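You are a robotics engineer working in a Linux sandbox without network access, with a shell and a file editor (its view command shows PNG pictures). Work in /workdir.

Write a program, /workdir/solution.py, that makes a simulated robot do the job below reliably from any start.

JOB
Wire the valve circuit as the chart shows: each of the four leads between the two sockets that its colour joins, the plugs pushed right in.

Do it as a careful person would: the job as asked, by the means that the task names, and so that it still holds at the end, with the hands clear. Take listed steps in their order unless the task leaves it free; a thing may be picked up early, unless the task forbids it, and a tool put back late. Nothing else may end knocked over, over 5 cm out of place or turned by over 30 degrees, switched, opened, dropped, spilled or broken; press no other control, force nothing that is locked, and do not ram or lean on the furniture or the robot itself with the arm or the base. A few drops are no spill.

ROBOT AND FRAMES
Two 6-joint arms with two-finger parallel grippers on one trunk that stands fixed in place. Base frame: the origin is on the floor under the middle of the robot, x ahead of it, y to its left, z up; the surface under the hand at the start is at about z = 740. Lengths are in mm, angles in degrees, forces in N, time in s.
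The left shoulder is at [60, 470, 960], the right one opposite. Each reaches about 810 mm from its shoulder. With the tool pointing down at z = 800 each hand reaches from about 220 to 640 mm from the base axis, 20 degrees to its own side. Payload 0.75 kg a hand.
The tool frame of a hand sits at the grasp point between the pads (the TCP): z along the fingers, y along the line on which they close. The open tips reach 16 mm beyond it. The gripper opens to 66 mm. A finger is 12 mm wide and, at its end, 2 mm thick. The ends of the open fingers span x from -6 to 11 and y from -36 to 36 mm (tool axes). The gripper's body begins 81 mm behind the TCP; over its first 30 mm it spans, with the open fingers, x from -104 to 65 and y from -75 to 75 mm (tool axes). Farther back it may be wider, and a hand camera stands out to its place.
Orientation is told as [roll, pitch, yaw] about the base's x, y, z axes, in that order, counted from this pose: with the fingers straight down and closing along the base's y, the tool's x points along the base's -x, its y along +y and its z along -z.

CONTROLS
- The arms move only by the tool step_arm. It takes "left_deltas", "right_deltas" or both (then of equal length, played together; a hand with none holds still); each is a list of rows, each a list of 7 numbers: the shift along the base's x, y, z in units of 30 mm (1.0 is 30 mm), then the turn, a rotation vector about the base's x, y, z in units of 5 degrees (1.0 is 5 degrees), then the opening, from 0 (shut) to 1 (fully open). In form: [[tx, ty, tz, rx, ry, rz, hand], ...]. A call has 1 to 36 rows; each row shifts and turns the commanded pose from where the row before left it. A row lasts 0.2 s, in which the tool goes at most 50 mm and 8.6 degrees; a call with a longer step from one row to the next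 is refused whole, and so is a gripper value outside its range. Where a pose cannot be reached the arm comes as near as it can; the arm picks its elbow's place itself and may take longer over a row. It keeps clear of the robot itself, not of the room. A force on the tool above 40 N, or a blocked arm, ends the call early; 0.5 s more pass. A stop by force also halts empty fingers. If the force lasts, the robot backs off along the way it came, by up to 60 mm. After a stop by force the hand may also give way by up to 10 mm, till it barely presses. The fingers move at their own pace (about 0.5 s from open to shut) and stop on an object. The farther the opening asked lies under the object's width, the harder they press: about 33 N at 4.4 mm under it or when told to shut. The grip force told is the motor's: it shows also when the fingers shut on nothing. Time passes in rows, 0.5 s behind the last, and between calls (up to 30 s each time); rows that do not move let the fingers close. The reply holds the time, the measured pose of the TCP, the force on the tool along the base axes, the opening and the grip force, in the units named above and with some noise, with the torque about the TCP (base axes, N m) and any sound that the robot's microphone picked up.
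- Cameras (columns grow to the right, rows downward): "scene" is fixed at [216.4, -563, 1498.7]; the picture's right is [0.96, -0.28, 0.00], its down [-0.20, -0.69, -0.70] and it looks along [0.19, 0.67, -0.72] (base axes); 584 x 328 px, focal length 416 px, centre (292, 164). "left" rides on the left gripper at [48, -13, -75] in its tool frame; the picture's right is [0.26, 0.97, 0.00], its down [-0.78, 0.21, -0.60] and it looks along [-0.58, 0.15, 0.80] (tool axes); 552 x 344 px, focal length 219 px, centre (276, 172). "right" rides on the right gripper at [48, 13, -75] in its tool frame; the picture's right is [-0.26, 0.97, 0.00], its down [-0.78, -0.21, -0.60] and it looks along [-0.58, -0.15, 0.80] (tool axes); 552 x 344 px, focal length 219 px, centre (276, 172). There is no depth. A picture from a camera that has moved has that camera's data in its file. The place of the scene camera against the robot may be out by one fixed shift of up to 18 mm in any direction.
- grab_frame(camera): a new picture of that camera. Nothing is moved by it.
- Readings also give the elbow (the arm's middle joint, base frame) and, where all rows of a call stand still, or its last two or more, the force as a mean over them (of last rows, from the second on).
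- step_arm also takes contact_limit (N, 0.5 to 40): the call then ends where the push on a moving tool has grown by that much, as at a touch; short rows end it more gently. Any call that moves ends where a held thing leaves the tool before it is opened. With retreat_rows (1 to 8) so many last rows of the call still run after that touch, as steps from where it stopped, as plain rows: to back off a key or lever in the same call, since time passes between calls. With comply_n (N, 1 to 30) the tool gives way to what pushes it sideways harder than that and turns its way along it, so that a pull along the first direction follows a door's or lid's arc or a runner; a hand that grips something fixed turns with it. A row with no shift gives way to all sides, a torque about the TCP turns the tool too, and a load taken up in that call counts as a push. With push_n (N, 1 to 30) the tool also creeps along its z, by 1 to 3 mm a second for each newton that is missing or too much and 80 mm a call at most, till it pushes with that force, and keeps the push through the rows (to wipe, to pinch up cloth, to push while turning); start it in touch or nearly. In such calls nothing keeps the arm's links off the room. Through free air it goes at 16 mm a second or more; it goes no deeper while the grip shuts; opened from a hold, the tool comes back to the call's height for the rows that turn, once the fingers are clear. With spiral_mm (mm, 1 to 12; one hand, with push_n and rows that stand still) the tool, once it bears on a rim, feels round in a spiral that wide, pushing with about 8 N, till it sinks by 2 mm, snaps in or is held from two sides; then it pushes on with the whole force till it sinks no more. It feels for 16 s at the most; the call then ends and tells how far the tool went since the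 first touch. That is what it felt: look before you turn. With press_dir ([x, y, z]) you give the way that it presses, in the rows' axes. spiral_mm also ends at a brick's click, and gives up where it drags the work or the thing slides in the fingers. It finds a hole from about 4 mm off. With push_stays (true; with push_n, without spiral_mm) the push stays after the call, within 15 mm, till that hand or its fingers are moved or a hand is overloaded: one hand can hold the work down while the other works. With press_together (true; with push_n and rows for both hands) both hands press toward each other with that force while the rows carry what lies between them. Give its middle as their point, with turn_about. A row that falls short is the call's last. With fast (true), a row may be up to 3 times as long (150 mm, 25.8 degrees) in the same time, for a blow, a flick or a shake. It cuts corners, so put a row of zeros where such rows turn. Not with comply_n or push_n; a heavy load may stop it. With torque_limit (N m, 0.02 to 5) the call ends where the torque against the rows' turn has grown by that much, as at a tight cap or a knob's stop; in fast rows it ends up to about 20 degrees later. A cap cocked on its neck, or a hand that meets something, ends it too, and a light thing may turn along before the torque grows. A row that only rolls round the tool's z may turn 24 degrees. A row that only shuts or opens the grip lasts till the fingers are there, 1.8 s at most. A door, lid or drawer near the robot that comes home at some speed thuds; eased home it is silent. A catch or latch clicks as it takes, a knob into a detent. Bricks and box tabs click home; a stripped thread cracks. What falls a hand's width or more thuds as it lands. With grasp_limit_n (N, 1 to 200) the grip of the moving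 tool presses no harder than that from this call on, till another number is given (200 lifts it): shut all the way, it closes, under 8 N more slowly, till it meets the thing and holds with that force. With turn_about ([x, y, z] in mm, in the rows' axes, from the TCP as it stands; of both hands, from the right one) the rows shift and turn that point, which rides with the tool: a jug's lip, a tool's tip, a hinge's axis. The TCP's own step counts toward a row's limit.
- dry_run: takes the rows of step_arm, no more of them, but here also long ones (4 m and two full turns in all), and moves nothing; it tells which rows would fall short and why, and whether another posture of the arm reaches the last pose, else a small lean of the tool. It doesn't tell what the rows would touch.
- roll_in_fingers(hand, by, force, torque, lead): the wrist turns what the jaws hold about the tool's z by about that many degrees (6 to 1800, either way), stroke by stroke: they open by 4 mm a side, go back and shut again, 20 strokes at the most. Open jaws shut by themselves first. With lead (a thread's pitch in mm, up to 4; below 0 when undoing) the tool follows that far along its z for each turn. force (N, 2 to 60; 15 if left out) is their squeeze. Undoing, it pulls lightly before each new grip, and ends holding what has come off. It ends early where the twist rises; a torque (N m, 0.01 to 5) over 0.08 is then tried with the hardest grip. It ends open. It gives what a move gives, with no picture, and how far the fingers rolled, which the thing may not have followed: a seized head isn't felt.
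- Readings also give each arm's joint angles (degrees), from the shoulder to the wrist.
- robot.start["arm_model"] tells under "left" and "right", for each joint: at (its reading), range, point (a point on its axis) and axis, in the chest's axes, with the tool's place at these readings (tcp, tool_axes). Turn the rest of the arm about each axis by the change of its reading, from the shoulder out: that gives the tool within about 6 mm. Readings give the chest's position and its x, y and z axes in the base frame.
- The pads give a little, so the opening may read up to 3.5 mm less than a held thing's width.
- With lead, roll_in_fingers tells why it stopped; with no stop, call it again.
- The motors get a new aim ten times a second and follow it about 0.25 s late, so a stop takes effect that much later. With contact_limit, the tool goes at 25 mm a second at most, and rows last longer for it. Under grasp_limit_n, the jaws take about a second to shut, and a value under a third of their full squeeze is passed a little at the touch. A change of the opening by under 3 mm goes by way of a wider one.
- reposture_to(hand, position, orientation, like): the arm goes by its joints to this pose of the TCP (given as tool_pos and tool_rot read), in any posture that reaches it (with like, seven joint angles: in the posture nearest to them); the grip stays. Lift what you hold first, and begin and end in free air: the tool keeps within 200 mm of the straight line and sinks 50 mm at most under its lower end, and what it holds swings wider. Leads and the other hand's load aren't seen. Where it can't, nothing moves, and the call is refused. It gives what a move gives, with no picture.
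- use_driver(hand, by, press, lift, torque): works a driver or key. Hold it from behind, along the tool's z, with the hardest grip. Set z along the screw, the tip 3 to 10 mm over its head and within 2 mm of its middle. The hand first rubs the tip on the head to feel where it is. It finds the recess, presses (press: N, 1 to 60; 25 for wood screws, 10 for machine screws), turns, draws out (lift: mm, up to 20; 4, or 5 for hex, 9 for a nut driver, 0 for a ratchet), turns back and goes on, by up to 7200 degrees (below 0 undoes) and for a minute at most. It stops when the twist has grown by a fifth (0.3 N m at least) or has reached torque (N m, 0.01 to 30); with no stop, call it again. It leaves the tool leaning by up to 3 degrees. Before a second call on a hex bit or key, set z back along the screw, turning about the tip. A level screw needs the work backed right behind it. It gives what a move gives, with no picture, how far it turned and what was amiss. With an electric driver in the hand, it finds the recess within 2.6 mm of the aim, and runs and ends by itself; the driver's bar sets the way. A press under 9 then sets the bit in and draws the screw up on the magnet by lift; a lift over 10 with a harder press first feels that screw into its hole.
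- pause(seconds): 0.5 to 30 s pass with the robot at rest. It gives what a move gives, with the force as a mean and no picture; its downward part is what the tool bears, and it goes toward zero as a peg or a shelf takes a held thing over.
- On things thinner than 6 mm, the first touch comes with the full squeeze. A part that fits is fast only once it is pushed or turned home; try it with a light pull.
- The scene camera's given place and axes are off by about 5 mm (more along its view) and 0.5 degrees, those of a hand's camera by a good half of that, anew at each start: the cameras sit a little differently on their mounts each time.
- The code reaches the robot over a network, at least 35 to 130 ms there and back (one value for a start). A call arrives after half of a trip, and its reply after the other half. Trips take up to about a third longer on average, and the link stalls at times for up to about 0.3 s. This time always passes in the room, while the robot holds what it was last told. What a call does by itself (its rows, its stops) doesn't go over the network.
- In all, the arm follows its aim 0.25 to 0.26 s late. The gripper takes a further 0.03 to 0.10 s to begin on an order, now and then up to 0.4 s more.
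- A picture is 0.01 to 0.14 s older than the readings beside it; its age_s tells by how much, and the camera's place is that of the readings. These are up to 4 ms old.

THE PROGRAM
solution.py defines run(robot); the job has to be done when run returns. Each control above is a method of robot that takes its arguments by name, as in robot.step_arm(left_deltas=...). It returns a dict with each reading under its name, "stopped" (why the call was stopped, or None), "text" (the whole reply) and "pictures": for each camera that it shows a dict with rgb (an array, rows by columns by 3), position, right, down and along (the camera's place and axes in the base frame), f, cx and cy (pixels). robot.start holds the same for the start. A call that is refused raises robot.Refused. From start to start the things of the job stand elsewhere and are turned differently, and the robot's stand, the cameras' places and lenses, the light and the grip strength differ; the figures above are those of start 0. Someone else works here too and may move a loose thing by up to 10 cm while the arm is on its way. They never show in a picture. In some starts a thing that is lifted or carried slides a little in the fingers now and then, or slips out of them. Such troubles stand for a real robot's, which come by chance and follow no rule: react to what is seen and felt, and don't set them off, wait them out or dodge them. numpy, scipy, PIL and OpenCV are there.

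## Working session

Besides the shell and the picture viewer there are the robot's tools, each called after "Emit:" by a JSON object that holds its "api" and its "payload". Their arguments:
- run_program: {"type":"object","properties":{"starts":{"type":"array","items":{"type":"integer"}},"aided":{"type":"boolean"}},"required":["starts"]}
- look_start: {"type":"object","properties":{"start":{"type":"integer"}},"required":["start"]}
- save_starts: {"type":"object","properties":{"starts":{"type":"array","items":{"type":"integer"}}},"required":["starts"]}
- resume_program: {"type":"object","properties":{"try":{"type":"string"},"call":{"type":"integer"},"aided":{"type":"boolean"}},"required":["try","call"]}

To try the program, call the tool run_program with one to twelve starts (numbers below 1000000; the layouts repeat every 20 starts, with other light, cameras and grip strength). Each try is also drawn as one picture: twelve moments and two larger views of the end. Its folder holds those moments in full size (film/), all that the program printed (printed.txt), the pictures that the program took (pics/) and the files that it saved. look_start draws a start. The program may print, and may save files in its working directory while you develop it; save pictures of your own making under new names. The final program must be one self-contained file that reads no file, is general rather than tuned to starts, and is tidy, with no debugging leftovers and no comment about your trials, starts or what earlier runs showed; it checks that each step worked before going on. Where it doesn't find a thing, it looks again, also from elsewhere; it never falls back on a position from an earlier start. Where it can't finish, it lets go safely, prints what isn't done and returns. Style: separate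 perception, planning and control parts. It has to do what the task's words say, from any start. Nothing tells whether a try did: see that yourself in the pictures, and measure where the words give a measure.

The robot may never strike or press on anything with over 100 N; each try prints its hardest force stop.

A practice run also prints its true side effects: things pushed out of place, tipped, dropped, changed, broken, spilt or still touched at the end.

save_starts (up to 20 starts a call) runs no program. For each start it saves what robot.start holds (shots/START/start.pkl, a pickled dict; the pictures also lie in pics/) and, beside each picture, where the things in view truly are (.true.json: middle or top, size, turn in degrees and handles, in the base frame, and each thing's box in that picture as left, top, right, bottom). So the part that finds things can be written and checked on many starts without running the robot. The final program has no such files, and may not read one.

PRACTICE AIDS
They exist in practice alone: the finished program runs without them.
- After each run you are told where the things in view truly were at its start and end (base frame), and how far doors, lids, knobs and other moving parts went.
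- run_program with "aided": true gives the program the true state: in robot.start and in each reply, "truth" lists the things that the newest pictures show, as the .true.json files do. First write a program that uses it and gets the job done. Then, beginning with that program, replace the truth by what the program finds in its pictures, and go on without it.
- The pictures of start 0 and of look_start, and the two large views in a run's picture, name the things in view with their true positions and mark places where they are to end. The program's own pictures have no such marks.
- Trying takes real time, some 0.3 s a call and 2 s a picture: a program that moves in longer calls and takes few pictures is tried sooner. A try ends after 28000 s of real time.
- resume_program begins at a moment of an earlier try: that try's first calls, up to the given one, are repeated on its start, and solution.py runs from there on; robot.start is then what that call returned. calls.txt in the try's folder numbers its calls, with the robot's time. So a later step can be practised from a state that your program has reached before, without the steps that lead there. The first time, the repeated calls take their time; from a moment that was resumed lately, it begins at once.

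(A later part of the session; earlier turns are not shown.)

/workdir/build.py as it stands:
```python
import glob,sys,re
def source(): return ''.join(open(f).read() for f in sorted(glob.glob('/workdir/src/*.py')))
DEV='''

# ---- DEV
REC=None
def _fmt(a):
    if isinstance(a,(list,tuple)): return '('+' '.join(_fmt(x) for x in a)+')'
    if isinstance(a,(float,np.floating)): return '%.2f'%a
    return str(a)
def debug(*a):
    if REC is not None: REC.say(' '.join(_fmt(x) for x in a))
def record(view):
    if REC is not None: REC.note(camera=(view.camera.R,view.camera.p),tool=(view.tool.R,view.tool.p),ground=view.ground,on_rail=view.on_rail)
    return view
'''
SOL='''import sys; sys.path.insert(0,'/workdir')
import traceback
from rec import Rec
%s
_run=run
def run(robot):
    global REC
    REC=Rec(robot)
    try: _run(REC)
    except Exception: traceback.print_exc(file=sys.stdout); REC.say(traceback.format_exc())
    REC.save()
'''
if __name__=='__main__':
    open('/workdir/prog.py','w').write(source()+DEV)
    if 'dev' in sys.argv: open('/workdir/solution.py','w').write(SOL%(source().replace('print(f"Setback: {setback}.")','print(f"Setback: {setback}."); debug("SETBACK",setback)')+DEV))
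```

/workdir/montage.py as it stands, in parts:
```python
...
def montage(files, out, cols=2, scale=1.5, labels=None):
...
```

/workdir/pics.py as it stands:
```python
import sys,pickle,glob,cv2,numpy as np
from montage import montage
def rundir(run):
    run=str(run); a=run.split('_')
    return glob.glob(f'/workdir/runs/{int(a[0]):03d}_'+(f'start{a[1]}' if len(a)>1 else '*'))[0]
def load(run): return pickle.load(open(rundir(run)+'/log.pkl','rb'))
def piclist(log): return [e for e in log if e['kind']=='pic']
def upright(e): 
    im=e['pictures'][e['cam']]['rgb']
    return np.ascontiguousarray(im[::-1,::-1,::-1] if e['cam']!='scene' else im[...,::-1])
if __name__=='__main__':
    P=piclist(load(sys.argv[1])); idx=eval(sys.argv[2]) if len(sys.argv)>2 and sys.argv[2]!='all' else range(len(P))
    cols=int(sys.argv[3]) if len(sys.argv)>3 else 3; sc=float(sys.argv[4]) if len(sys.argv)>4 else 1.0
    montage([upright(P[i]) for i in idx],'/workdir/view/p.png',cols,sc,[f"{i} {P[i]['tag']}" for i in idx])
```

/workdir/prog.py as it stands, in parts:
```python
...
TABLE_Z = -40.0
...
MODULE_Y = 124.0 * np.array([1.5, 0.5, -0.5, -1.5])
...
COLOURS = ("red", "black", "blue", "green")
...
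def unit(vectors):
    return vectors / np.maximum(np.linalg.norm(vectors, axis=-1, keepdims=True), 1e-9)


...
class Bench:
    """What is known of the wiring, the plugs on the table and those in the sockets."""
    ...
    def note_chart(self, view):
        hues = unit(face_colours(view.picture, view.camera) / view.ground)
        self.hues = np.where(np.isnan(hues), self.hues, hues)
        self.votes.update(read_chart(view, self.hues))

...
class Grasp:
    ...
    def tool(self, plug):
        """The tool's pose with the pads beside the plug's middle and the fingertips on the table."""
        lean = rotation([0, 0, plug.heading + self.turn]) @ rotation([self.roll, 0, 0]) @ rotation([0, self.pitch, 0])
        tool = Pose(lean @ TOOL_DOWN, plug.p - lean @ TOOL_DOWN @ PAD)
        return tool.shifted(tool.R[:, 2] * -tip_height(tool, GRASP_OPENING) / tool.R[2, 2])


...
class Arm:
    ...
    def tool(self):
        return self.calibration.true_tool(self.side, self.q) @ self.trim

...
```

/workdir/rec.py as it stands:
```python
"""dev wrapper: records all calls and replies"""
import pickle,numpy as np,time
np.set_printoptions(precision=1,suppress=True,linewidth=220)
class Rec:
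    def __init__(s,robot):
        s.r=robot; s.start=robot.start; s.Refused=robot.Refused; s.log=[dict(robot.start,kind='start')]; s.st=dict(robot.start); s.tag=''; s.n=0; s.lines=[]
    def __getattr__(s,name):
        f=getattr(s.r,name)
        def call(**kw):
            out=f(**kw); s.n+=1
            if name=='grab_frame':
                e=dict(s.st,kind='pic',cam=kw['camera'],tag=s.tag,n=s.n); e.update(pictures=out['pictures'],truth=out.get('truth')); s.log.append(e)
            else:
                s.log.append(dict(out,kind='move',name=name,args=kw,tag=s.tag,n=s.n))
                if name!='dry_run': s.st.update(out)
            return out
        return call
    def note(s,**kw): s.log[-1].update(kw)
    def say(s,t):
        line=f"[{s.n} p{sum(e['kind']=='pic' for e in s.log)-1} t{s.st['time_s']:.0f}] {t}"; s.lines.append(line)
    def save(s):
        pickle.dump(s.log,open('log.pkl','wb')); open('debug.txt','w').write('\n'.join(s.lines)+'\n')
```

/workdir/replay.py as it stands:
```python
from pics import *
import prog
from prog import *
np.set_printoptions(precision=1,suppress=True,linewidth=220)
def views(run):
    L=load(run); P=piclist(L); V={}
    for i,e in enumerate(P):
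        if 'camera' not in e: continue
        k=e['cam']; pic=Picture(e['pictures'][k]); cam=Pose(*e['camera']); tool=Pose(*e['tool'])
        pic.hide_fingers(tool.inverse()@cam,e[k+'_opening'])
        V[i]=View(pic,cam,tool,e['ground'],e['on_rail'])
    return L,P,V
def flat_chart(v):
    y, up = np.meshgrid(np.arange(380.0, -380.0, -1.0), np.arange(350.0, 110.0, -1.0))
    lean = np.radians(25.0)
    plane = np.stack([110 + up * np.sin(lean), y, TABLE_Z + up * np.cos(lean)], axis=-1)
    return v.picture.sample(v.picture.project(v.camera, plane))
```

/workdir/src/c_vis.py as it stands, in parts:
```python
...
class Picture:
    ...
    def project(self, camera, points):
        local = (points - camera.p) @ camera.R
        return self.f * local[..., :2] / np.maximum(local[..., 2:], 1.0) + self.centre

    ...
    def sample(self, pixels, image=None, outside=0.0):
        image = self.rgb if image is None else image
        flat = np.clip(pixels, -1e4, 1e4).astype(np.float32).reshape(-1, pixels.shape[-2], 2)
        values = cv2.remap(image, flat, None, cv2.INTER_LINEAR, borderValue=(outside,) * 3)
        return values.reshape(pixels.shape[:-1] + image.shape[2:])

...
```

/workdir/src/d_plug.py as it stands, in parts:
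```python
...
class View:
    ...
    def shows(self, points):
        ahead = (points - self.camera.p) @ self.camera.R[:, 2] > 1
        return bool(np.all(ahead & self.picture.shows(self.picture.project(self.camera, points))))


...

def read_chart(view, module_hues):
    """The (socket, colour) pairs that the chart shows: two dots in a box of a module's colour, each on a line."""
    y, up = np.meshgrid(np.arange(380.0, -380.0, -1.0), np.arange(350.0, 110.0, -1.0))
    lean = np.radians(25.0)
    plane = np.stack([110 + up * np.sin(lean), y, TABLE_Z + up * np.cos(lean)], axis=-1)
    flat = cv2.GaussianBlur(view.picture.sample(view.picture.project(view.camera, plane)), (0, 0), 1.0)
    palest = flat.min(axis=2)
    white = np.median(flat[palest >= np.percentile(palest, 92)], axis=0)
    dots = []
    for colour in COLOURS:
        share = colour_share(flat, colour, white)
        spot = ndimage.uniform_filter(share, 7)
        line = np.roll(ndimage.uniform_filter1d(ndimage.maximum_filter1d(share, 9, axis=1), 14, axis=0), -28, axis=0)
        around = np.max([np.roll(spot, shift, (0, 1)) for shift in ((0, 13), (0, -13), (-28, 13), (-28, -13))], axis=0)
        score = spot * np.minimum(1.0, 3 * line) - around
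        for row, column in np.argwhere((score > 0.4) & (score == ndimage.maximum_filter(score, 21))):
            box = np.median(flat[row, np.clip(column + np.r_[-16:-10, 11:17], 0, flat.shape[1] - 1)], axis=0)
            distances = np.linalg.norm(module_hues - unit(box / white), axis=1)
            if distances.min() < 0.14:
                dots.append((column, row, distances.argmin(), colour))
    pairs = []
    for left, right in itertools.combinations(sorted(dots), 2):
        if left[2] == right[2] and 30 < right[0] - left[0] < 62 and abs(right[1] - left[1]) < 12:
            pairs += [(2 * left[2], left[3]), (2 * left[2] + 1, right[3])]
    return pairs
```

View /workdir/view/z.png

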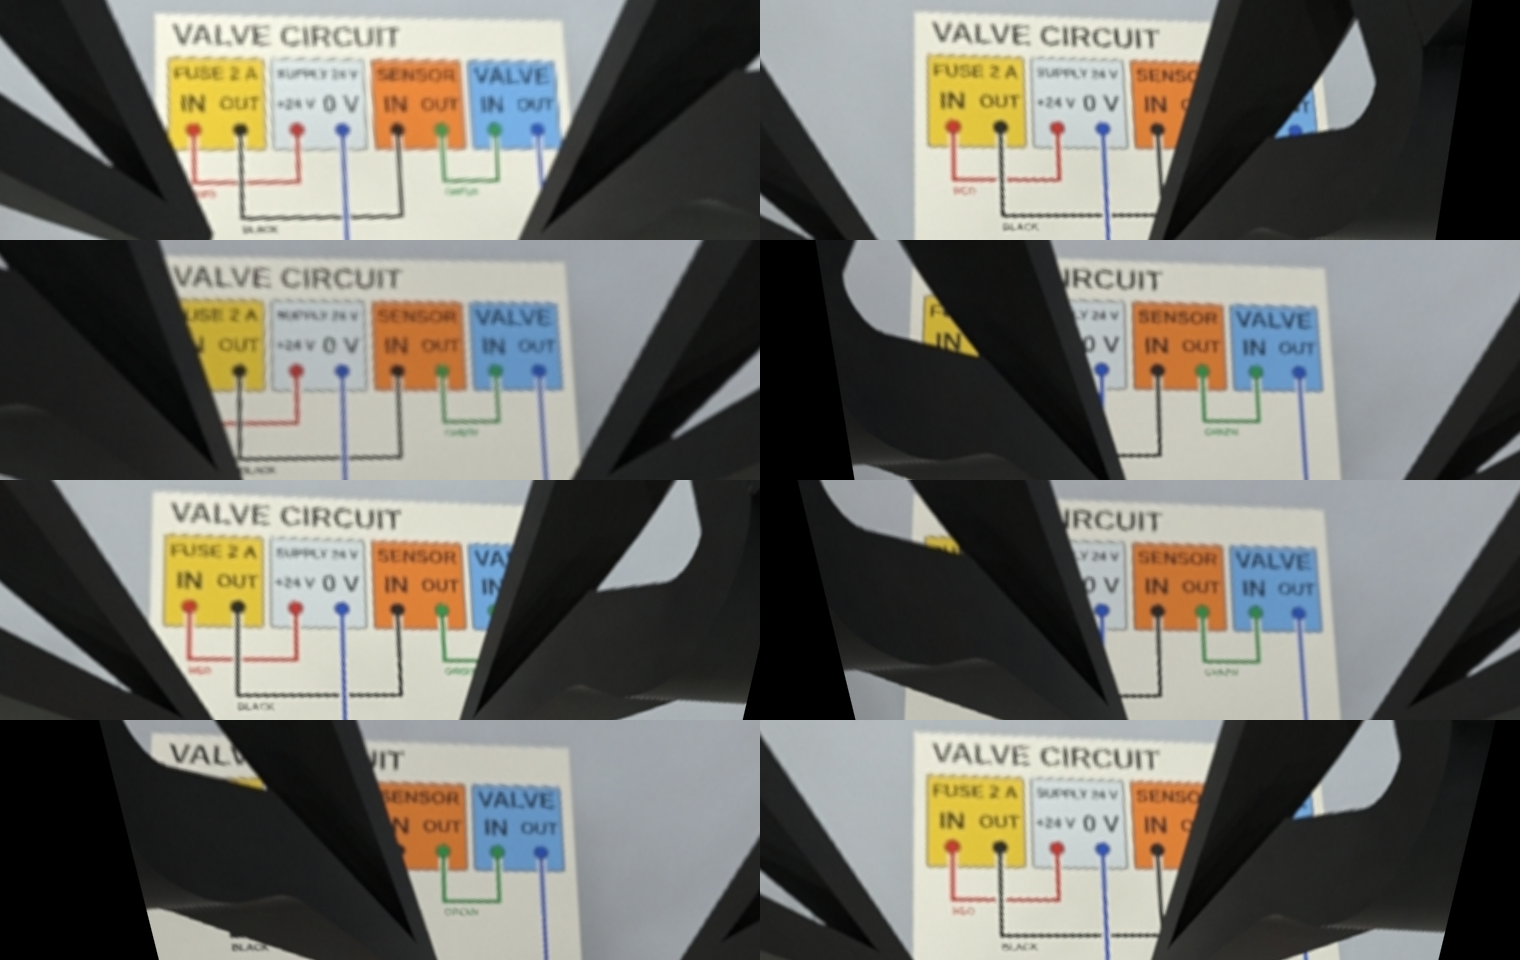

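```bash
cd /workdir && python3 - <<'EOF'
s=open('src/d_plug.py').read()
a=s.index('def read_chart')
s=s[:a]+'''# How much red, green and blue a line of each colour takes from the paper.
INKS = unit(np.array([[0.3, 1.0, 1.0], [1.0, 1.0, 1.0], [1.0, 0.85, 0.25], [1.0, 0.6, 0.9]]))


def chart_face(view):
    """The chart that leans behind the modules, seen square on at about a pixel a mm, with its paper at 1."""
    y, up = np.meshgrid(np.arange(380.0, -380.0, -1.0), np.arange(350.0, 110.0, -1.0))
    lean = np.radians(25.0)
    pixels = view.picture.project(view.camera, np.stack([110 + up * np.sin(lean), y, TABLE_Z + up * np.cos(lean)], axis=-1))
    face = view.picture.sample(pixels)
    palest = face.min(axis=2)
    return face / np.maximum(np.median(face[palest >= np.percentile(palest, 92)], axis=0), 1.0)


def chart_dots(face):
    """The dots from which a line runs down over the paper: (contrast, column, row, box colour, line colour)."""
    smooth = cv2.blur(face, (5, 5))
    around = np.array([np.roll(smooth, shift, (0, 1)) for shift in ((0, 13), (0, -13), (9, 9), (9, -9), (11, 0))])
    contrast = np.linalg.norm(around - smooth, axis=3).min(axis=0) - np.linalg.norm(around[0] - around[1], axis=2)
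    peaks = (contrast > 0.18) & (contrast == ndimage.maximum_filter(contrast, 21))
    for row, column in np.argwhere(peaks[:-45, 20:-20]) + [0, 20]:
        below = face[row + 28:row + 42, column - 15:column + 16].mean(axis=0)
        paper = np.median(below, axis=0)
        ink = 1 - below[9 + below[9:22].sum(axis=1).argmin()] / np.maximum(paper, 0.01)
        if np.abs(paper - 1).max() < 0.13 and np.linalg.norm(ink) > 0.25:
            debug('dot', column, row, round(float(contrast[row, column]),2), np.round(100*unit(ink)), np.round(100*paper), np.round(100*unit(around[:2, row, column].mean(axis=0))))
            yield contrast[row, column], column, row, around[:2, row, column].mean(axis=0), COLOURS[np.argmax(INKS @ ink)]


def read_chart(view, module_hues):
    """The (socket, colour) pairs that the chart shows: two dots side by side in a box of a module's colour."""
    dots = sorted(chart_dots(chart_face(view)), key=lambda dot: dot[1])
    pairs = []
    for module in range(len(MODULE_Y)):
        own = [dot for dot in dots for distances in [np.linalg.norm(module_hues - unit(dot[3]), axis=1)]
               if distances.argmin() == module and distances.min() < 0.14]
        couples = [(left[0] + right[0], left[4], right[4]) for left, right in itertools.combinations(own, 2)
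                   if 30 < right[1] - left[1] < 62 and abs(right[2] - left[2]) < 8]
        if couples:
            pairs += zip((2 * module, 2 * module + 1), max(couples)[1:])
    return pairs
'''
open('src/d_plug.py','w').write(s)
EOF
cat > t_chart.py <<'EOF'
from replay import *
import sys
if '-v' in sys.argv: prog.debug=print
L,P,V=views(sys.argv[1]); idx=eval(sys.argv[2])
b=Bench(); ims=[]
for i in idx:
    v=V[i]; b.note_chart(v)
    d=prog.debug; prog.debug=lambda *a:None; print(i,read_chart(v,b.hues)); prog.debug=d
    ims.append(flat_chart(v).astype(np.uint8)[...,::-1].copy())
print(b.wiring)
montage(ims,'view/z.png',2,1.0)
EOF
python3 build.py dev;  python3 t_chart.py 14 "[0,1,3,4]" -v; python3 t_chart.py 14 "[6,7,8,9,10,11,12]"
```

```text
dot 289 106 0.27 [13. 67. 73.] [90. 90. 94.] [55. 57. 60.]
dot 494 128 0.6 [63. 47. 62.] [98. 98. 97.] [37. 55. 75.]
dot 193 129 0.6 [31. 65. 69.] [101.  95.  94.] [73. 64. 23.]
dot 240 129 1.0 [57. 57. 59.] [100. 100.  99.] [73. 64. 23.]
dot 297 129 0.94 [32. 66. 68.] [97. 96. 95.] [55. 57. 60.]
dot 342 129 0.87 [70. 63. 33.] [95. 95. 95.] [55. 57. 61.]
dot 397 129 0.79 [57. 57. 58.] [96. 96. 95.] [84. 49. 24.]
dot 441 129 0.57 [65. 45. 61.] [97. 97. 96.] [83. 50. 24.]
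dot 537 129 0.51 [70. 64. 33.] [97. 98. 97.] [37. 54. 75.]
dot 343 144 0.36 [70. 63. 33.] [96. 96. 95.] [55. 57. 60.]
dot 536 155 0.19 [60. 59. 55.] [94. 95. 96.] [58. 58. 58.]
0 [(0, 'red'), (1, 'black'), (2, 'red'), (3, 'blue'), (4, 'black'), (5, 'green'), (6, 'green'), (7, 'blue')]
dot 193 125 0.6 [28. 67. 69.] [101. 100. 100.] [73. 64. 23.]
dot 240 127 1.0 [57. 57. 59.] [99. 99. 98.] [73. 64. 23.]
dot 297 128 0.97 [28. 67. 69.] [96. 95. 94.] [55. 57. 61.]
dot 343 128 0.87 [72. 63. 29.] [94. 95. 94.] [55. 57. 61.]
dot 397 129 0.81 [58. 57. 58.] [96. 96. 95.] [84. 49. 23.]
1 [(0, 'red'), (1, 'black'), (2, 'red'), (3, 'blue')]
dot 289 107 0.25 [17. 68. 72.] [90. 92. 97.] [55. 57. 61.]
dot 350 107 0.42 [71. 64. 28.] [ 89.  93. 100.] [55. 57. 60.]
dot 239 130 0.99 [57. 57. 58.] [98. 98. 97.] [73. 64. 22.]
dot 295 130 0.94 [30. 67. 68.] [99. 98. 97.] [55. 57. 61.]
dot 341 130 0.9 [71. 63. 31.] [99. 99. 99.] [55. 57. 61.]
dot 442 130 0.56 [64. 45. 62.] [99. 99. 99.] [84. 49. 24.]
dot 495 130 0.6 [64. 46. 62.] [98. 98. 98.] [37. 54. 75.]
dot 539 130 0.5 [70. 64. 33.] [99. 98. 98.] [37. 54. 75.]
dot 397 131 0.81 [58. 57. 58.] [100.  99.  99.] [84. 49. 24.]
dot 537 155 0.18 [70. 64. 33.] [98. 98. 98.] [57. 58. 58.]
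3 [(2, 'red'), (3, 'blue'), (4, 'black'), (5, 'green'), (6, 'green'), (7, 'blue')]
dot 316 29 0.26 [57. 58. 58.] [90. 93. 97.] [58. 58. 58.]
dot 345 124 0.25 [64. 60. 48.] [87. 90. 99.] [55. 57. 61.]
dot 397 130 0.84 [57. 57. 58.] [99. 99. 99.] [84. 49. 23.]
dot 442 130 0.66 [66. 42. 62.] [99. 99. 99.] [84. 49. 23.]
dot 495 131 0.65 [66. 44. 62.] [99. 99. 99.] [37. 54. 75.]
dot 539 131 0.51 [71. 63. 30.] [99. 99. 99.] [37. 54. 76.]
dot 397 145 0.38 [58. 57. 58.] [99. 99. 99.] [82. 50. 29.]
dot 537 157 0.2 [71. 63. 30.] [98. 98. 98.] [58. 58. 58.]
4 [(4, 'black'), (5, 'green'), (6, 'green'), (7, 'blue')]
{1: 'black', 0: 'red', 7: 'blue', 6: 'green', 5: 'green', 4: 'black', 3: 'blue', 2: 'red'}
6 [(0, 'red'), (1, 'black'), (2, 'red'), (3, 'blue'), (4, 'black'), (5, 'green')]
7 [(4, 'black'), (5, 'green'), (6, 'green'), (7, 'blue')]
8 [(6, 'green'), (7, 'blue')]
9 [(6, 'green'), (7, 'blue')]
10 [(0, 'red'), (1, 'black'), (2, 'red'), (3, 'blue')]
11 [(0, 'red'), (1, 'black'), (2, 'red'), (3, 'black')]
12 [(0, 'red'), (1, 'black')]
{3: 'blue', 5: 'green', 4: 'black', 7: 'blue', 6: 'green', 2: 'red', 1: 'black', 0: 'red'}
```

```bash
cd /workdir && python3 - <<'EOF'
s=open('src/d_plug.py').read()
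s=s.replace("[[0.3, 1.0, 1.0], [1.0, 1.0, 1.0], [1.0, 0.85, 0.25], [1.0, 0.6, 0.9]]","[[0.45, 1.0, 1.0], [1.0, 1.0, 1.0], [1.0, 0.9, 0.45], [1.0, 0.7, 0.95]]")
s=s.replace('''    return face / np.maximum(np.median(face[palest >= np.percentile(palest, 92)], axis=0), 1.0)
''','''    paper = np.maximum(np.median(face[palest >= np.percentile(palest, 92)], axis=0), 1.0)
    return np.where(view.picture.shows(pixels)[..., None], face / paper, np.nan)
''').replace('with its paper at 1."""','with its paper at 1; NaN where hidden."""')
s=s.replace("cv2.blur(face, (5, 5))","cv2.GaussianBlur(face, (5, 5), 2.0)")
s=s.replace("peaks = (contrast > 0.18) & (contrast == ndimage.maximum_filter(contrast, 21))","peaks = (contrast > 0.33) & (contrast == ndimage.maximum_filter(np.nan_to_num(contrast), 21))")
s=s.replace("""            debug('dot', column, row, round(float(contrast[row, column]),2), np.round(100*unit(ink)), np.round(100*paper), np.round(100*unit(around[:2, row, column].mean(axis=0))))\n""","")
open('src/d_plug.py','w').write(s)
EOF
python3 build.py dev;  python3 t_chart.py 14 "[0,1,3,4,6,7,8,9,10,11,12]"
```

```text
0 [(2, 'red'), (3, 'blue'), (4, 'black'), (5, 'green')]
1 [(0, 'red'), (1, 'black'), (2, 'red'), (3, 'blue')]
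3 [(2, 'red'), (3, 'blue'), (4, 'black'), (5, 'green'), (6, 'green'), (7, 'blue')]
4 [(4, 'black'), (5, 'green'), (6, 'green'), (7, 'blue')]
6 [(0, 'red'), (1, 'black'), (2, 'red'), (3, 'blue'), (4, 'black'), (5, 'green')]
7 [(4, 'black'), (5, 'green'), (6, 'green'), (7, 'blue')]
8 [(6, 'green'), (7, 'blue')]
9 [(6, 'green'), (7, 'blue')]
10 [(0, 'red'), (1, 'black'), (2, 'red'), (3, 'blue')]
11 [(0, 'red'), (1, 'black')]
12 [(0, 'red'), (1, 'black')]
{7: 'blue', 6: 'green', 1: 'black', 0: 'red', 5: 'green', 4: 'black', 3: 'blue', 2: 'red'}
```

Emit:
{"api": "run_program", "payload": {"starts": [0]}}

```text
start 0: the program ran to its end; ended at 494 s after 366 calls; force stops 0; side effects: none; picture: runs/015_start0/film.png
truly, at the start (base frame, mm): red lead middle [374.0, -108.0, 744.0]; red plug middle [471.0, -23.0, 746.0], turned -56.0 degrees; red plug middle [495.0, -64.0, 746.0], turned -57.0 degrees; black lead middle [271.0, 211.0, 743.0]; black plug middle [398.0, 186.0, 746.0], turned -112.0 degrees; black plug middle [380.0, 142.0, 746.0], turned -112.0 degrees; green lead middle [300.0, -195.0, 743.0]; green plug middle [425.0, -170.0, 747.0], turned -95.0 degrees; green plug middle [428.0, -223.0, 746.0], turned -90.0 degrees; blue lead middle [347.0, 27.0, 743.0]; blue plug middle [464.0, 82.0, 746.0], turned -76.0 degrees; blue plug middle [476.0, 36.0, 746.0], turned -76.0 degrees; end cap middle [330.0, 427.0, 764.0], turned -20.0 degrees; small piston middle [447.0, 429.0, 755.0], turned -90.0 degrees; end cap middle [330.0, 485.0, 764.0], turned -55.0 degrees; cap stand middle [330.0, 485.0, 752.0], turned -90.0 degrees
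truly, at the end (base frame, mm): red lead middle [446.0, 108.0, 769.0]; red plug middle [513.0, 89.0, 780.0], turned -91.0 degrees; red plug middle [512.0, 213.0, 780.0], turned -90.0 degrees; black lead middle [404.0, 84.0, 762.0]; black plug middle [512.0, 162.0, 780.0], turned -90.0 degrees; black plug middle [512.0, -36.0, 780.0], turned -90.0 degrees; green lead middle [425.0, -149.0, 761.0]; green plug middle [512.0, -161.0, 780.0], turned -90.0 degrees; green plug middle [512.0, -89.0, 780.0], turned -90.0 degrees; blue lead middle [402.0, -86.0, 761.0]; blue plug middle [513.0, 36.0, 780.0], turned -90.0 degrees; end cap middle [330.0, 427.0, 764.0], turned -20.0 degrees; end cap middle [330.0, 485.0, 764.0], turned -55.0 degrees; cap stand middle [330.0, 485.0, 752.0], turned -90.0 degrees; end cap middle [330.0, 543.0, 764.0], turned -90.0 degrees; large piston middle [447.0, 521.0, 755.0], turned -90.0 degrees
Setback: the black plug does not find its socket.
All eight plugs are right in.
```

```bash
cd /workdir && grep -v '\] look' runs/015_start0/debug.txt | grep -v '\] seen' | cut -c1-200
```

```text
[14 p5 t22] wiring ((0 red) (1 black) (2 red) (3 blue) (4 black) (5 green) (6 green) (7 blue)) [523.4   5.7 780.    0.6  -0.7  -0.3   0.6   1.2   0.5  -2.5   0.1  -0.    0.1   0.1  -1.   -3.   -3.1   
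[14 p5 t22] STEP green [-101.9 -168.8] -5 Grasp(side='right', pitch=-12.0, roll=0.0, turn=0.0) 6 0.00 None
[19 p7 t29] down 13 [ 0.2  0.7 12.7  0.3 -0.1  0.1]
[20 p7 t30] down -4 [ 0.6  0.2  0.3  0.2 -0.3 -0.3]
[21 p8 t30] tips 0.08 ([ 0.5 -0.1 -0.1  0.   0.1 -0.2] 0.23)
[22 p8 t32] shut 11.70
[25 p9 t36] held [-0.3 -0.1 -1.5  0.   2.   0.3] 0.46
[27 p10 t37] held [-0.4  0.  -1.5  0.   2.6  0.1] 0.39
[28 p10 t38] steer -14 [-17.2   1.4  -0.8]
[29 p10 t39] steer -8 [-8.1 -0.4  0.1]
[30 p10 t40] steer -4 [-4.1  0.6 -0.5]
[31 p10 t41] touch [1.6 0.9 0. ]
[32 p10 t43] press 6 [ 5.3  0.7 -0.4]
[33 p10 t45] press 10 [12.1  0.8 -1. ]
[34 p10 t46] press 13 [14.4  0.8 -0.6]
[35 p10 t48] press 16 [16.6  0.9 -1. ]
[36 p10 t49] press 19 [17.   1.  -1.1]
[40 p11 t54] depth 6 green 16.81
[40 p11 t54] STEP black [-128.9  185.7] -22 Grasp(side='left', pitch=-12.0, roll=0.0, turn=0.0) 1 0.00 None
[46 p13 t65] down 13 [ 0.8  0.  14.6  0.1 -0.2 -0. ]
[47 p13 t66] down -4 [ 0.   0.4 -0.3 -0.1 -0.4  0.1]
[48 p14 t66] tips 0.00 ([ 0.8  0.2 -0.1  0.   0.1 -0.6] 0.21)
[49 p14 t68] shut 11.50
[52 p15 t72] held [ 0.3  0.1  0.6  0.   4.2 -0. ] 0.26
[52 p15 t72] SLID
[54 p16 t73] held [ 0.1  0.1  0.4 -0.   1.3 -0.1] 0.26
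[55 p16 t75] steer -14 [-14.8  -0.5  -2.4]
[56 p16 t76] steer -8 [-7.4 -2.  -0.3]
[57 p16 t77] steer -4 [-3.1 -0.7 -0.2]
[58 p16 t78] touch [ 0.4 -1.9 -0.2]
[59 p16 t79] press 6 [ 0.6 -1.8 -0.2]
[59 p16 t79] MISS
[63 p17 t83] held [-0.   0.1  0.4 -0.   0.6 -0.1] 0.26
[64 p17 t85] steer -14 [-15.   -0.9  -0.1]
[65 p17 t86] steer -8 [-6.5 -1.  -1. ]
[66 p17 t87] steer -4 [-3.5 -0.8 -0.1]
[67 p17 t88] touch [ 0.6 -1.2 -0.1]
[68 p17 t90] press 6 [ 0.9 -1.2 -0.2]
[68 p17 t90] MISS
[72 p18 t94] held [-0.1  0.1  0.4 -0.  -0.3 -0.2] 0.26
[73 p18 t95] steer -14 [-12.7   1.6  -1.3]
[74 p18 t96] steer -8 [-7.2 -0.4 -2. ]
[75 p18 t97] steer -4 [-3.8 -1.5 -3.1]
[76 p18 t98] steer -3 [-2.3 -0.9 -2.6]
[77 p18 t99] steer -2 [-1.8 -0.4 -2.6]
[78 p18 t100] touch [ 0.6  0.  -1.7]
[79 p18 t102] press 6 [ 1.   0.5 -1.1]
[80 p18 t104] press 10 [ 1.2  0.4 -0.2]
[80 p18 t104] MISS
[84 p19 t108] held [-0.1  0.1  0.5 -0.  -0.1 -0.2] 0.26
[85 p19 t109] steer -14 [-14.5   1.3   2.4]
[86 p19 t110] steer -8 [-9.5  0.8  2.8]
[87 p19 t111] steer -4 [-4.7  0.6  2.8]
[88 p19 t112] steer -3 [-2.9 -0.1  2.5]
[89 p19 t113] touch [ 0.8 -0.6  0.7]
[90 p19 t115] press 6 [ 1.2 -1.3 -0.4]
[91 p19 t116] press 10 [ 1.3 -1.4 -0.6]
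[91 p19 t116] MISS
[95 p20 t120] held [-0.1 -0.   0.5 -0.  -1.  -0.2] 0.25
[96 p20 t122] steer -14 [-15.2   1.9  -0.1]
[97 p20 t123] steer -8 [-8.7  2.4 -0. ]
[98 p20 t124] steer -4 [-4.3  1.6 -0.3]
[99 p20 t125] touch [0.6 2.6 0.1]
[100 p20 t127] press 6 [0.8 2.6 0.4]
[100 p20 t127] MISS
[104 p21 t131] held [ 0.  -0.   0.5 -0.  -0.6 -0.2] 0.26
[105 p21 t132] steer -14 [-12.7  -1.3   0. ]
[106 p21 t133] steer -8 [-6.5 -2.  -0.6]
[107 p21 t134] steer -4 [-4.6 -2.4 -0.7]
[108 p21 t136] touch [ 0.3 -2.8 -1. ]
[109 p21 t137] press 6 [ 0.7 -2.8 -1.1]
[109 p21 t137] MISS
[118 p22 t150] SETBACK the black plug does not find its socket
[118 p22 t150] STEP red [-32.3 -65. ] 32 Grasp(side='right', pitch=-20.0, roll=0.0, turn=0.0) 0 3.70 [-200.   -20.   -33.5]
[124 p24 t161] down 13 [-0.   0.6 11.8 -0.  -0.2  0. ]
[125 p24 t162] down -4 [ 2.6  3.5  0.1  0.3 -0.4  0.1]
[126 p25 t162] tips -0.17 ([ 0.3  0.2 -0.1 -0.2  0.2 -0.2] 0.27)
[127 p25 t164] shut 11.40
[136 p26 t178] STEP green [ -75.7 -234.6] -6 Grasp(side='right', pitch=-12.0, roll=0.0, turn=0.0) 5 0.20 None
[141 p28 t185] down 13 [ 0.9 -1.4 11.5 -0.3  0.3 -0.3]
[142 p28 t187] down -4 [-0.3 -1.9 -0.5 -0.2  0.2 -0.2]
[143 p29 t187] tips -0.69 ([-0.1  0.1 -0.  -0.  -0.  -0.6] 0.25)
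[144 p29 t188] shut 11.80
[147 p30 t193] held [-0.1  0.5  0.1  0.1  0.6  0.5] 0.44
[149 p31 t194] held [-0.   0.5  0.1  0.1  1.1  0.6] 0.47
[150 p31 t196] steer -14 [-14.5   0.3  -1. ]
[151 p31 t197] steer -8 [-8.2 -0.8 -0.7]
[152 p31 t198] steer -4 [-4.3 -0.4 -0.3]
[153 p31 t199] touch [2.2 0.4 0.6]
[154 p31 t201] press 6 [7.8 0.1 0.5]
[155 p31 t203] press 10 [15.6  0.2  0.3]
[156 p31 t204] press 13 [17.   0.1  0.4]
[157 p31 t206] press 16 [17.2  0.2  0.1]
[161 p32 t211] depth 5 green 17.10
[161 p32 t211] STEP red [-191.7   13.5] 39 Grasp(side='left', pitch=-12.0, roll=0.0, turn=0.0) 0 0.00 None
[167 p34 t223] down 13 [ 1.2 -0.3 13.5 -0.1 -0.   0.4]
[168 p34 t224] down -4 [ 0.8 -0.3  0.  -0.2  0.1  0.1]
[169 p35 t224] tips 0.05 ([-0.2  0.1 -0.   0.   0.  -2.9] 0.20)
[170 p35 t226] shut 11.60
[173 p36 t230] held [ 0.1 -0.3  0.1 -0.   0.2 -0.3] 0.57
[175 p37 t232] held [ 0.  -0.3  0.2 -0.   0.4 -0.2] 0.48
[176 p37 t233] steer -14 [-14.9  -2.6   1.3]
[177 p37 t234] steer -8 [-8.1 -2.2  0.6]
[178 p37 t235] steer -4 [-4.7 -0.8 -0.1]
[179 p37 t236] touch [ 1.1 -0.4 -0.7]
[180 p37 t238] press 6 [ 5.  -0.1 -0.3]
[181 p37 t240] press 10 [12.1 -0.1  0.1]
[182 p37 t241] press 13 [16.8  0.2  1.1]
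[183 p37 t242] press 16 [17.1  0.3  1.1]
[187 p38 t247] depth 0 red 16.86
[187 p38 t247] STEP blue [-51.9  35. ] 15 Grasp(side='right', pitch=-28.0, roll=10.0, turn=0.0) 7 2.50 None
[193 p40 t259] down 13 [ 0.5  0.7 15.6  0.1 -0.3  0.1]
[194 p40 t260] down -4 [ 2.   1.6 -0.1  0.3 -0.5 -0.4]
[195 p41 t260] tips -0.21 ([-0.1 -0.1 -0.   0.   0.   0.6] 0.16)
[196 p41 t262] shut 11.70
[199 p42 t267] held [ 0.7  0.5 -0.7 -0.  -0.  -0.1] 0.47
[201 p43 t268] held [ 0.7  0.5 -0.7 -0.  -0.2 -0.1] 0.50
[202 p43 t270] steer -14 [-14.9   2.4   0.6]
[203 p43 t271] steer -8 [-8.9  2.8  0.4]
[204 p43 t272] steer -4 [-4.8  0.2 -0.5]
[205 p43 t273] touch [2.1 0.7 0.4]
[206 p43 t274] press 6 [ 5.7 -0.5  0.2]
[207 p43 t276] press 10 [13.3 -0.5  0.6]
[208 p43 t278] press 13 [13.9 -0.1  0.6]
[209 p43 t279] press 16 [17.4 -0.3  0.7]
[210 p43 t280] press 19 [17.9 -0.1  0.5]
[214 p44 t285] depth 7 blue 16.58
[214 p44 t285] STEP blue [-63.8  81.4] 15 Grasp(side='left', pitch=-20.0, roll=0.0, turn=0.0) 3 0.60 None
[217 p45 t293] STEP blue [-53.6  87.8] 51 Grasp(side='left', pitch=-20.0, roll=0.0, turn=0.0) 3 1.40 None
[222 p47 t299] down 13 [ 0.6 -3.2 15.2 -0.3 -0.2 -0.2]
[223 p47 t300] down -4 [ 0.4  0.4 -0.  -0.2 -0.  -0.1]
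[224 p48 t300] tips 0.48 ([ 0.2  0.2 -0.1 -0.2  0.1  4.2] 0.28)
[225 p48 t302] shut 11.70
[228 p49 t307] held [ 0.6 -0.5 -0.5 -0.  -0.2 -0. ] 0.46
[230 p50 t308] held [ 0.6 -0.5 -0.5  0.  -0.1  0. ] 0.53
[231 p50 t309] steer -14 [-16.1  -2.3  -0.4]
[232 p50 t310] steer -8 [-7.2  0.3 -0.1]
[233 p50 t312] steer -4 [-3.3 -0.8 -0.4]
[234 p50 t312] steer -3 [-2.5 -0.8  0.2]
[235 p50 t313] touch [ 0.5 -2.3 -1.4]
[236 p50 t315] press 6 [ 1.5 -1.9 -1.3]
[237 p50 t317] press 10 [ 9.5  0.5 -0.3]
[238 p50 t319] press 13 [16.5  0.7  0. ]
[239 p50 t320] press 16 [17.7  0.6 -0. ]
[240 p50 t322] press 19 [17.8  0.7  0.1]
[244 p51 t327] depth 3 blue 16.82
[244 p51 t327] STEP red [-73.  -22.3] -46 Grasp(side='left', pitch=-20.0, roll=0.0, turn=0.0) 2 0.70 None
[246 p52 t330] STEP black [-121.3  100.6] -23 Grasp(side='left', pitch=-20.0, roll=0.0, turn=0.0) 4 2.50 None
[251 p54 t336] down 13 [ 0.3 -0.3 14.3 -0.1 -0.3 -0.1]
[252 p54 t338] down -4 [ 1.6 -0.7  0.5 -0.1 -0.1  0.4]
[253 p55 t338] tips 0.73 ([ 0.4 -0.  -0.1  0.   0.   0.6] 0.26)
[254 p55 t339] shut 11.30
[257 p56 t343] held [ 1.4 -0.2  0.3 -0.   3.2 -0.2] 0.30
[257 p56 t343] SLID
[259 p57 t345] held [-0.1 -0.2  0.  -0.  -0.2 -0.2] 0.30
[260 p57 t346] steer -14 [-16.6  -1.    1.3]
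[261 p57 t347] steer -8 [-9.2  0.9  1.1]
[262 p57 t348] steer -4 [-4.4  0.8  0.1]
[263 p57 t349] touch [ 0.5 -1.  -2. ]
[264 p57 t351] press 6 [ 5.1 -0.4 -3.6]
[265 p57 t353] press 10 [11.3 -0.6 -3.3]
[266 p57 t355] press 13 [12.7 -0.8 -3.5]
[267 p57 t357] press 16 [15.9 -0.7 -2.8]
[268 p57 t358] press 19 [17.  -0.3 -2.5]
[269 p57 t360] press 22 [17.1 -0.3 -2.4]
[273 p58 t366] depth 4 black 16.63
[273 p58 t366] STEP black [-127.4  177.8] -4 Grasp(side='left', pitch=-12.0, roll=0.0, turn=0.0) 1 0.00 None
[275 p59 t369] STEP black [-122.1  181.1] 57 Grasp(side='left', pitch=-12.0, roll=0.0, turn=0.0) 1 0.00 None
[280 p61 t376] down 13 [-1.2  1.3 12.3 -0.1  0.3  0.3]
[281 p61 t377] down -4 [ 1.6 -0.6  0.   0.1  0.1 -0.1]
[282 p62 t377] tips 0.01 ([-0.   0.2 -0.   0.   0.  -2.9] 0.12)
[283 p62 t379] shut 11.80
[286 p63 t384] held [-0.2 -0.   1.4 -0.   1.7 -0.1] 0.24
[286 p63 t384] SLID
[288 p64 t385] held [ 0.  -0.1  0.7 -0.   3.  -0.1] 0.26
[288 p64 t385] SLID
[289 p64 t386] steer -14 [-11.6  -0.6  -1.6]
[290 p64 t387] steer -8 [-9.3 -1.2 -1.5]
[291 p64 t388] steer -4 [-4.9 -0.2  0.2]
[292 p64 t390] touch [ 0.4 -0.5 -1.3]
[293 p64 t391] press 6 [ 0.8 -0.4 -1.3]
[293 p64 t391] MISS
[297 p65 t395] held [-0.2 -0.1  0.3 -0.  -0.2 -0.2] 0.26
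[298 p65 t396] steer -14 [-15.8  -1.4  -1.1]
[299 p65 t397] steer -8 [-8.5 -0.9 -0.6]
[300 p65 t398] steer -4 [-4.6 -0.9 -0.5]
[301 p65 t399] steer -3 [-3.4 -0.1 -1.1]
[302 p65 t400] steer -2 [-1.3  0.8 -0.1]
[303 p65 t401] touch [ 0.2 -0.4 -0.5]
[304 p65 t403] press 6 [ 0.4 -0.5 -1. ]
[304 p65 t403] MISS
[308 p66 t407] held [-0.2 -0.   0.4 -0.  -0.7 -0.2] 0.25
[309 p66 t408] steer -14 [-15.9  -1.2  -2.2]
[310 p66 t410] steer -8 [-10.3  -1.3  -1.7]
[311 p66 t411] steer -4 [-4.8  0.3 -2.2]
[312 p66 t412] touch [ 0.8 -0.4 -3.4]
[313 p66 t414] press 6 [ 1.7  0.1 -4.1]
[314 p66 t415] press 10 [ 8.7  1.3 -1.5]
[315 p66 t417] press 13 [15.8  1.1 -1.3]
[316 p66 t418] press 16 [17.1  1.2 -1.2]
[317 p66 t420] press 19 [17.4  1.1 -1.4]
[321 p67 t425] depth 1 black 19.02
[330 p71 t439] STEP red [-170.7 -143.6] -81 Grasp(side='left', pitch=-28.0, roll=0.0, turn=0.0) 2 3.10 None
[336 p73 t451] down 13 [-0.3  1.3  8.3  0.6  0.4  0.2]
[337 p73 t452] down -4 [ 1.3 -1.4 -0.1 -0.1 -0.1 -0. ]
[338 p74 t452] tips -0.02 ([ 1.1  0.2 -0.2  0.2 -0.   0.5] 0.44)
[339 p74 t454] shut 11.60
[342 p75 t459] held [ 0.1 -0.4 -0.3 -0.   0.7 -0.1] 0.50
[344 p76 t460] held [ 0.1 -0.5 -0.3  0.   0.6  0.2] 0.54
[345 p76 t462] steer -14 [-16.    0.1  -0.5]
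[346 p76 t463] steer -8 [-8.8 -0.5 -0.4]
[347 p76 t464] steer -4 [-4.9 -0.4 -0.7]
[348 p76 t465] touch [2.3 0.1 0. ]
[349 p76 t467] press 6 [7.8 0.6 0.1]
[350 p76 t469] press 10 [15.7  0.6  0.1]
[351 p76 t470] press 13 [17.   0.5  0.2]
[352 p76 t472] press 16 [17.   0.5  0.1]
[356 p77 t477] depth 2 red 17.23
[358 p78 t478] depth 0 red 16.73
[358 p78 t478] depth 1 black 20.59
[360 p79 t481] depth 2 red 17.27
[360 p79 t481] depth 3 blue 16.52
[363 p80 t488] depth 4 black 16.67
[363 p80 t488] depth 5 green 17.14
[365 p81 t491] depth 6 green 16.32
[365 p81 t491] depth 7 blue 16.95
```

View /workdir/runs/015_start0/film.png

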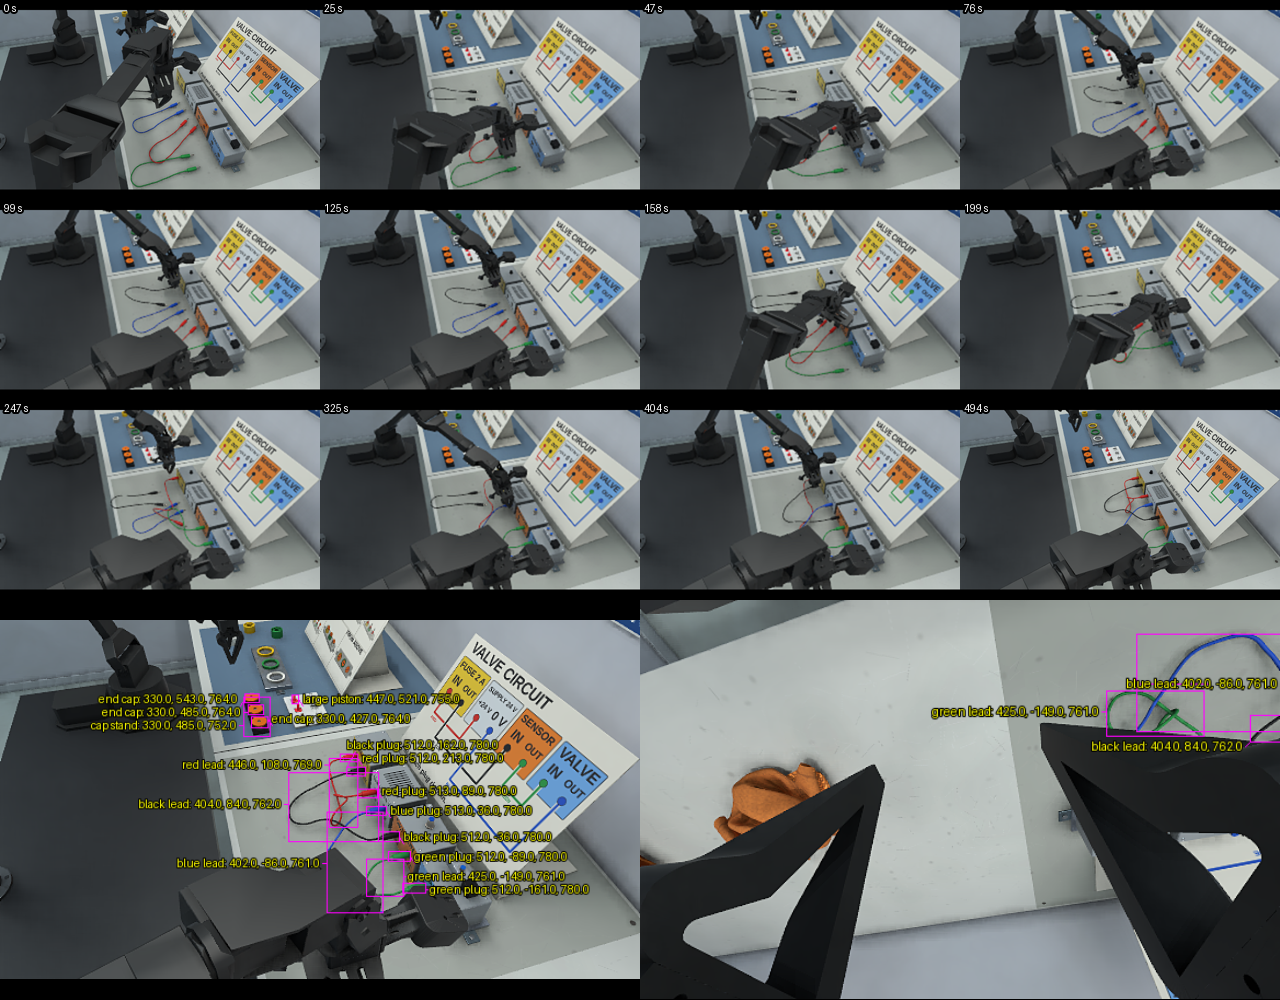

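```bash
cd /workdir && cat > t_held.py <<'EOF'
from replay import *
L,P,V=views(sys.argv[1]); idx=eval(sys.argv[2]); ims=[]
for i in idx:
    v=V[i]; c=v.picture.project(v.camera,v.tool([2.6,0,12.])[None])[0].astype(int)
    im=v.picture.rgb[max(0,c[1]-95):c[1]+45,max(0,c[0]-70):c[0]+70]
    im=(255*(im/255)**0.55).astype(np.uint8)[::-1,::-1,::-1]
    ims.append(cv2.resize(np.ascontiguousarray(im),(420,420),interpolation=cv2.INTER_CUBIC))
montage(ims,'view/z.png',4,1.0,[str(i) for i in idx])
EOF
python3 t_held.py 15 "[14,15,16,17,55,56,63,64,8,9,10,37]"
```

```text
(no output)
```

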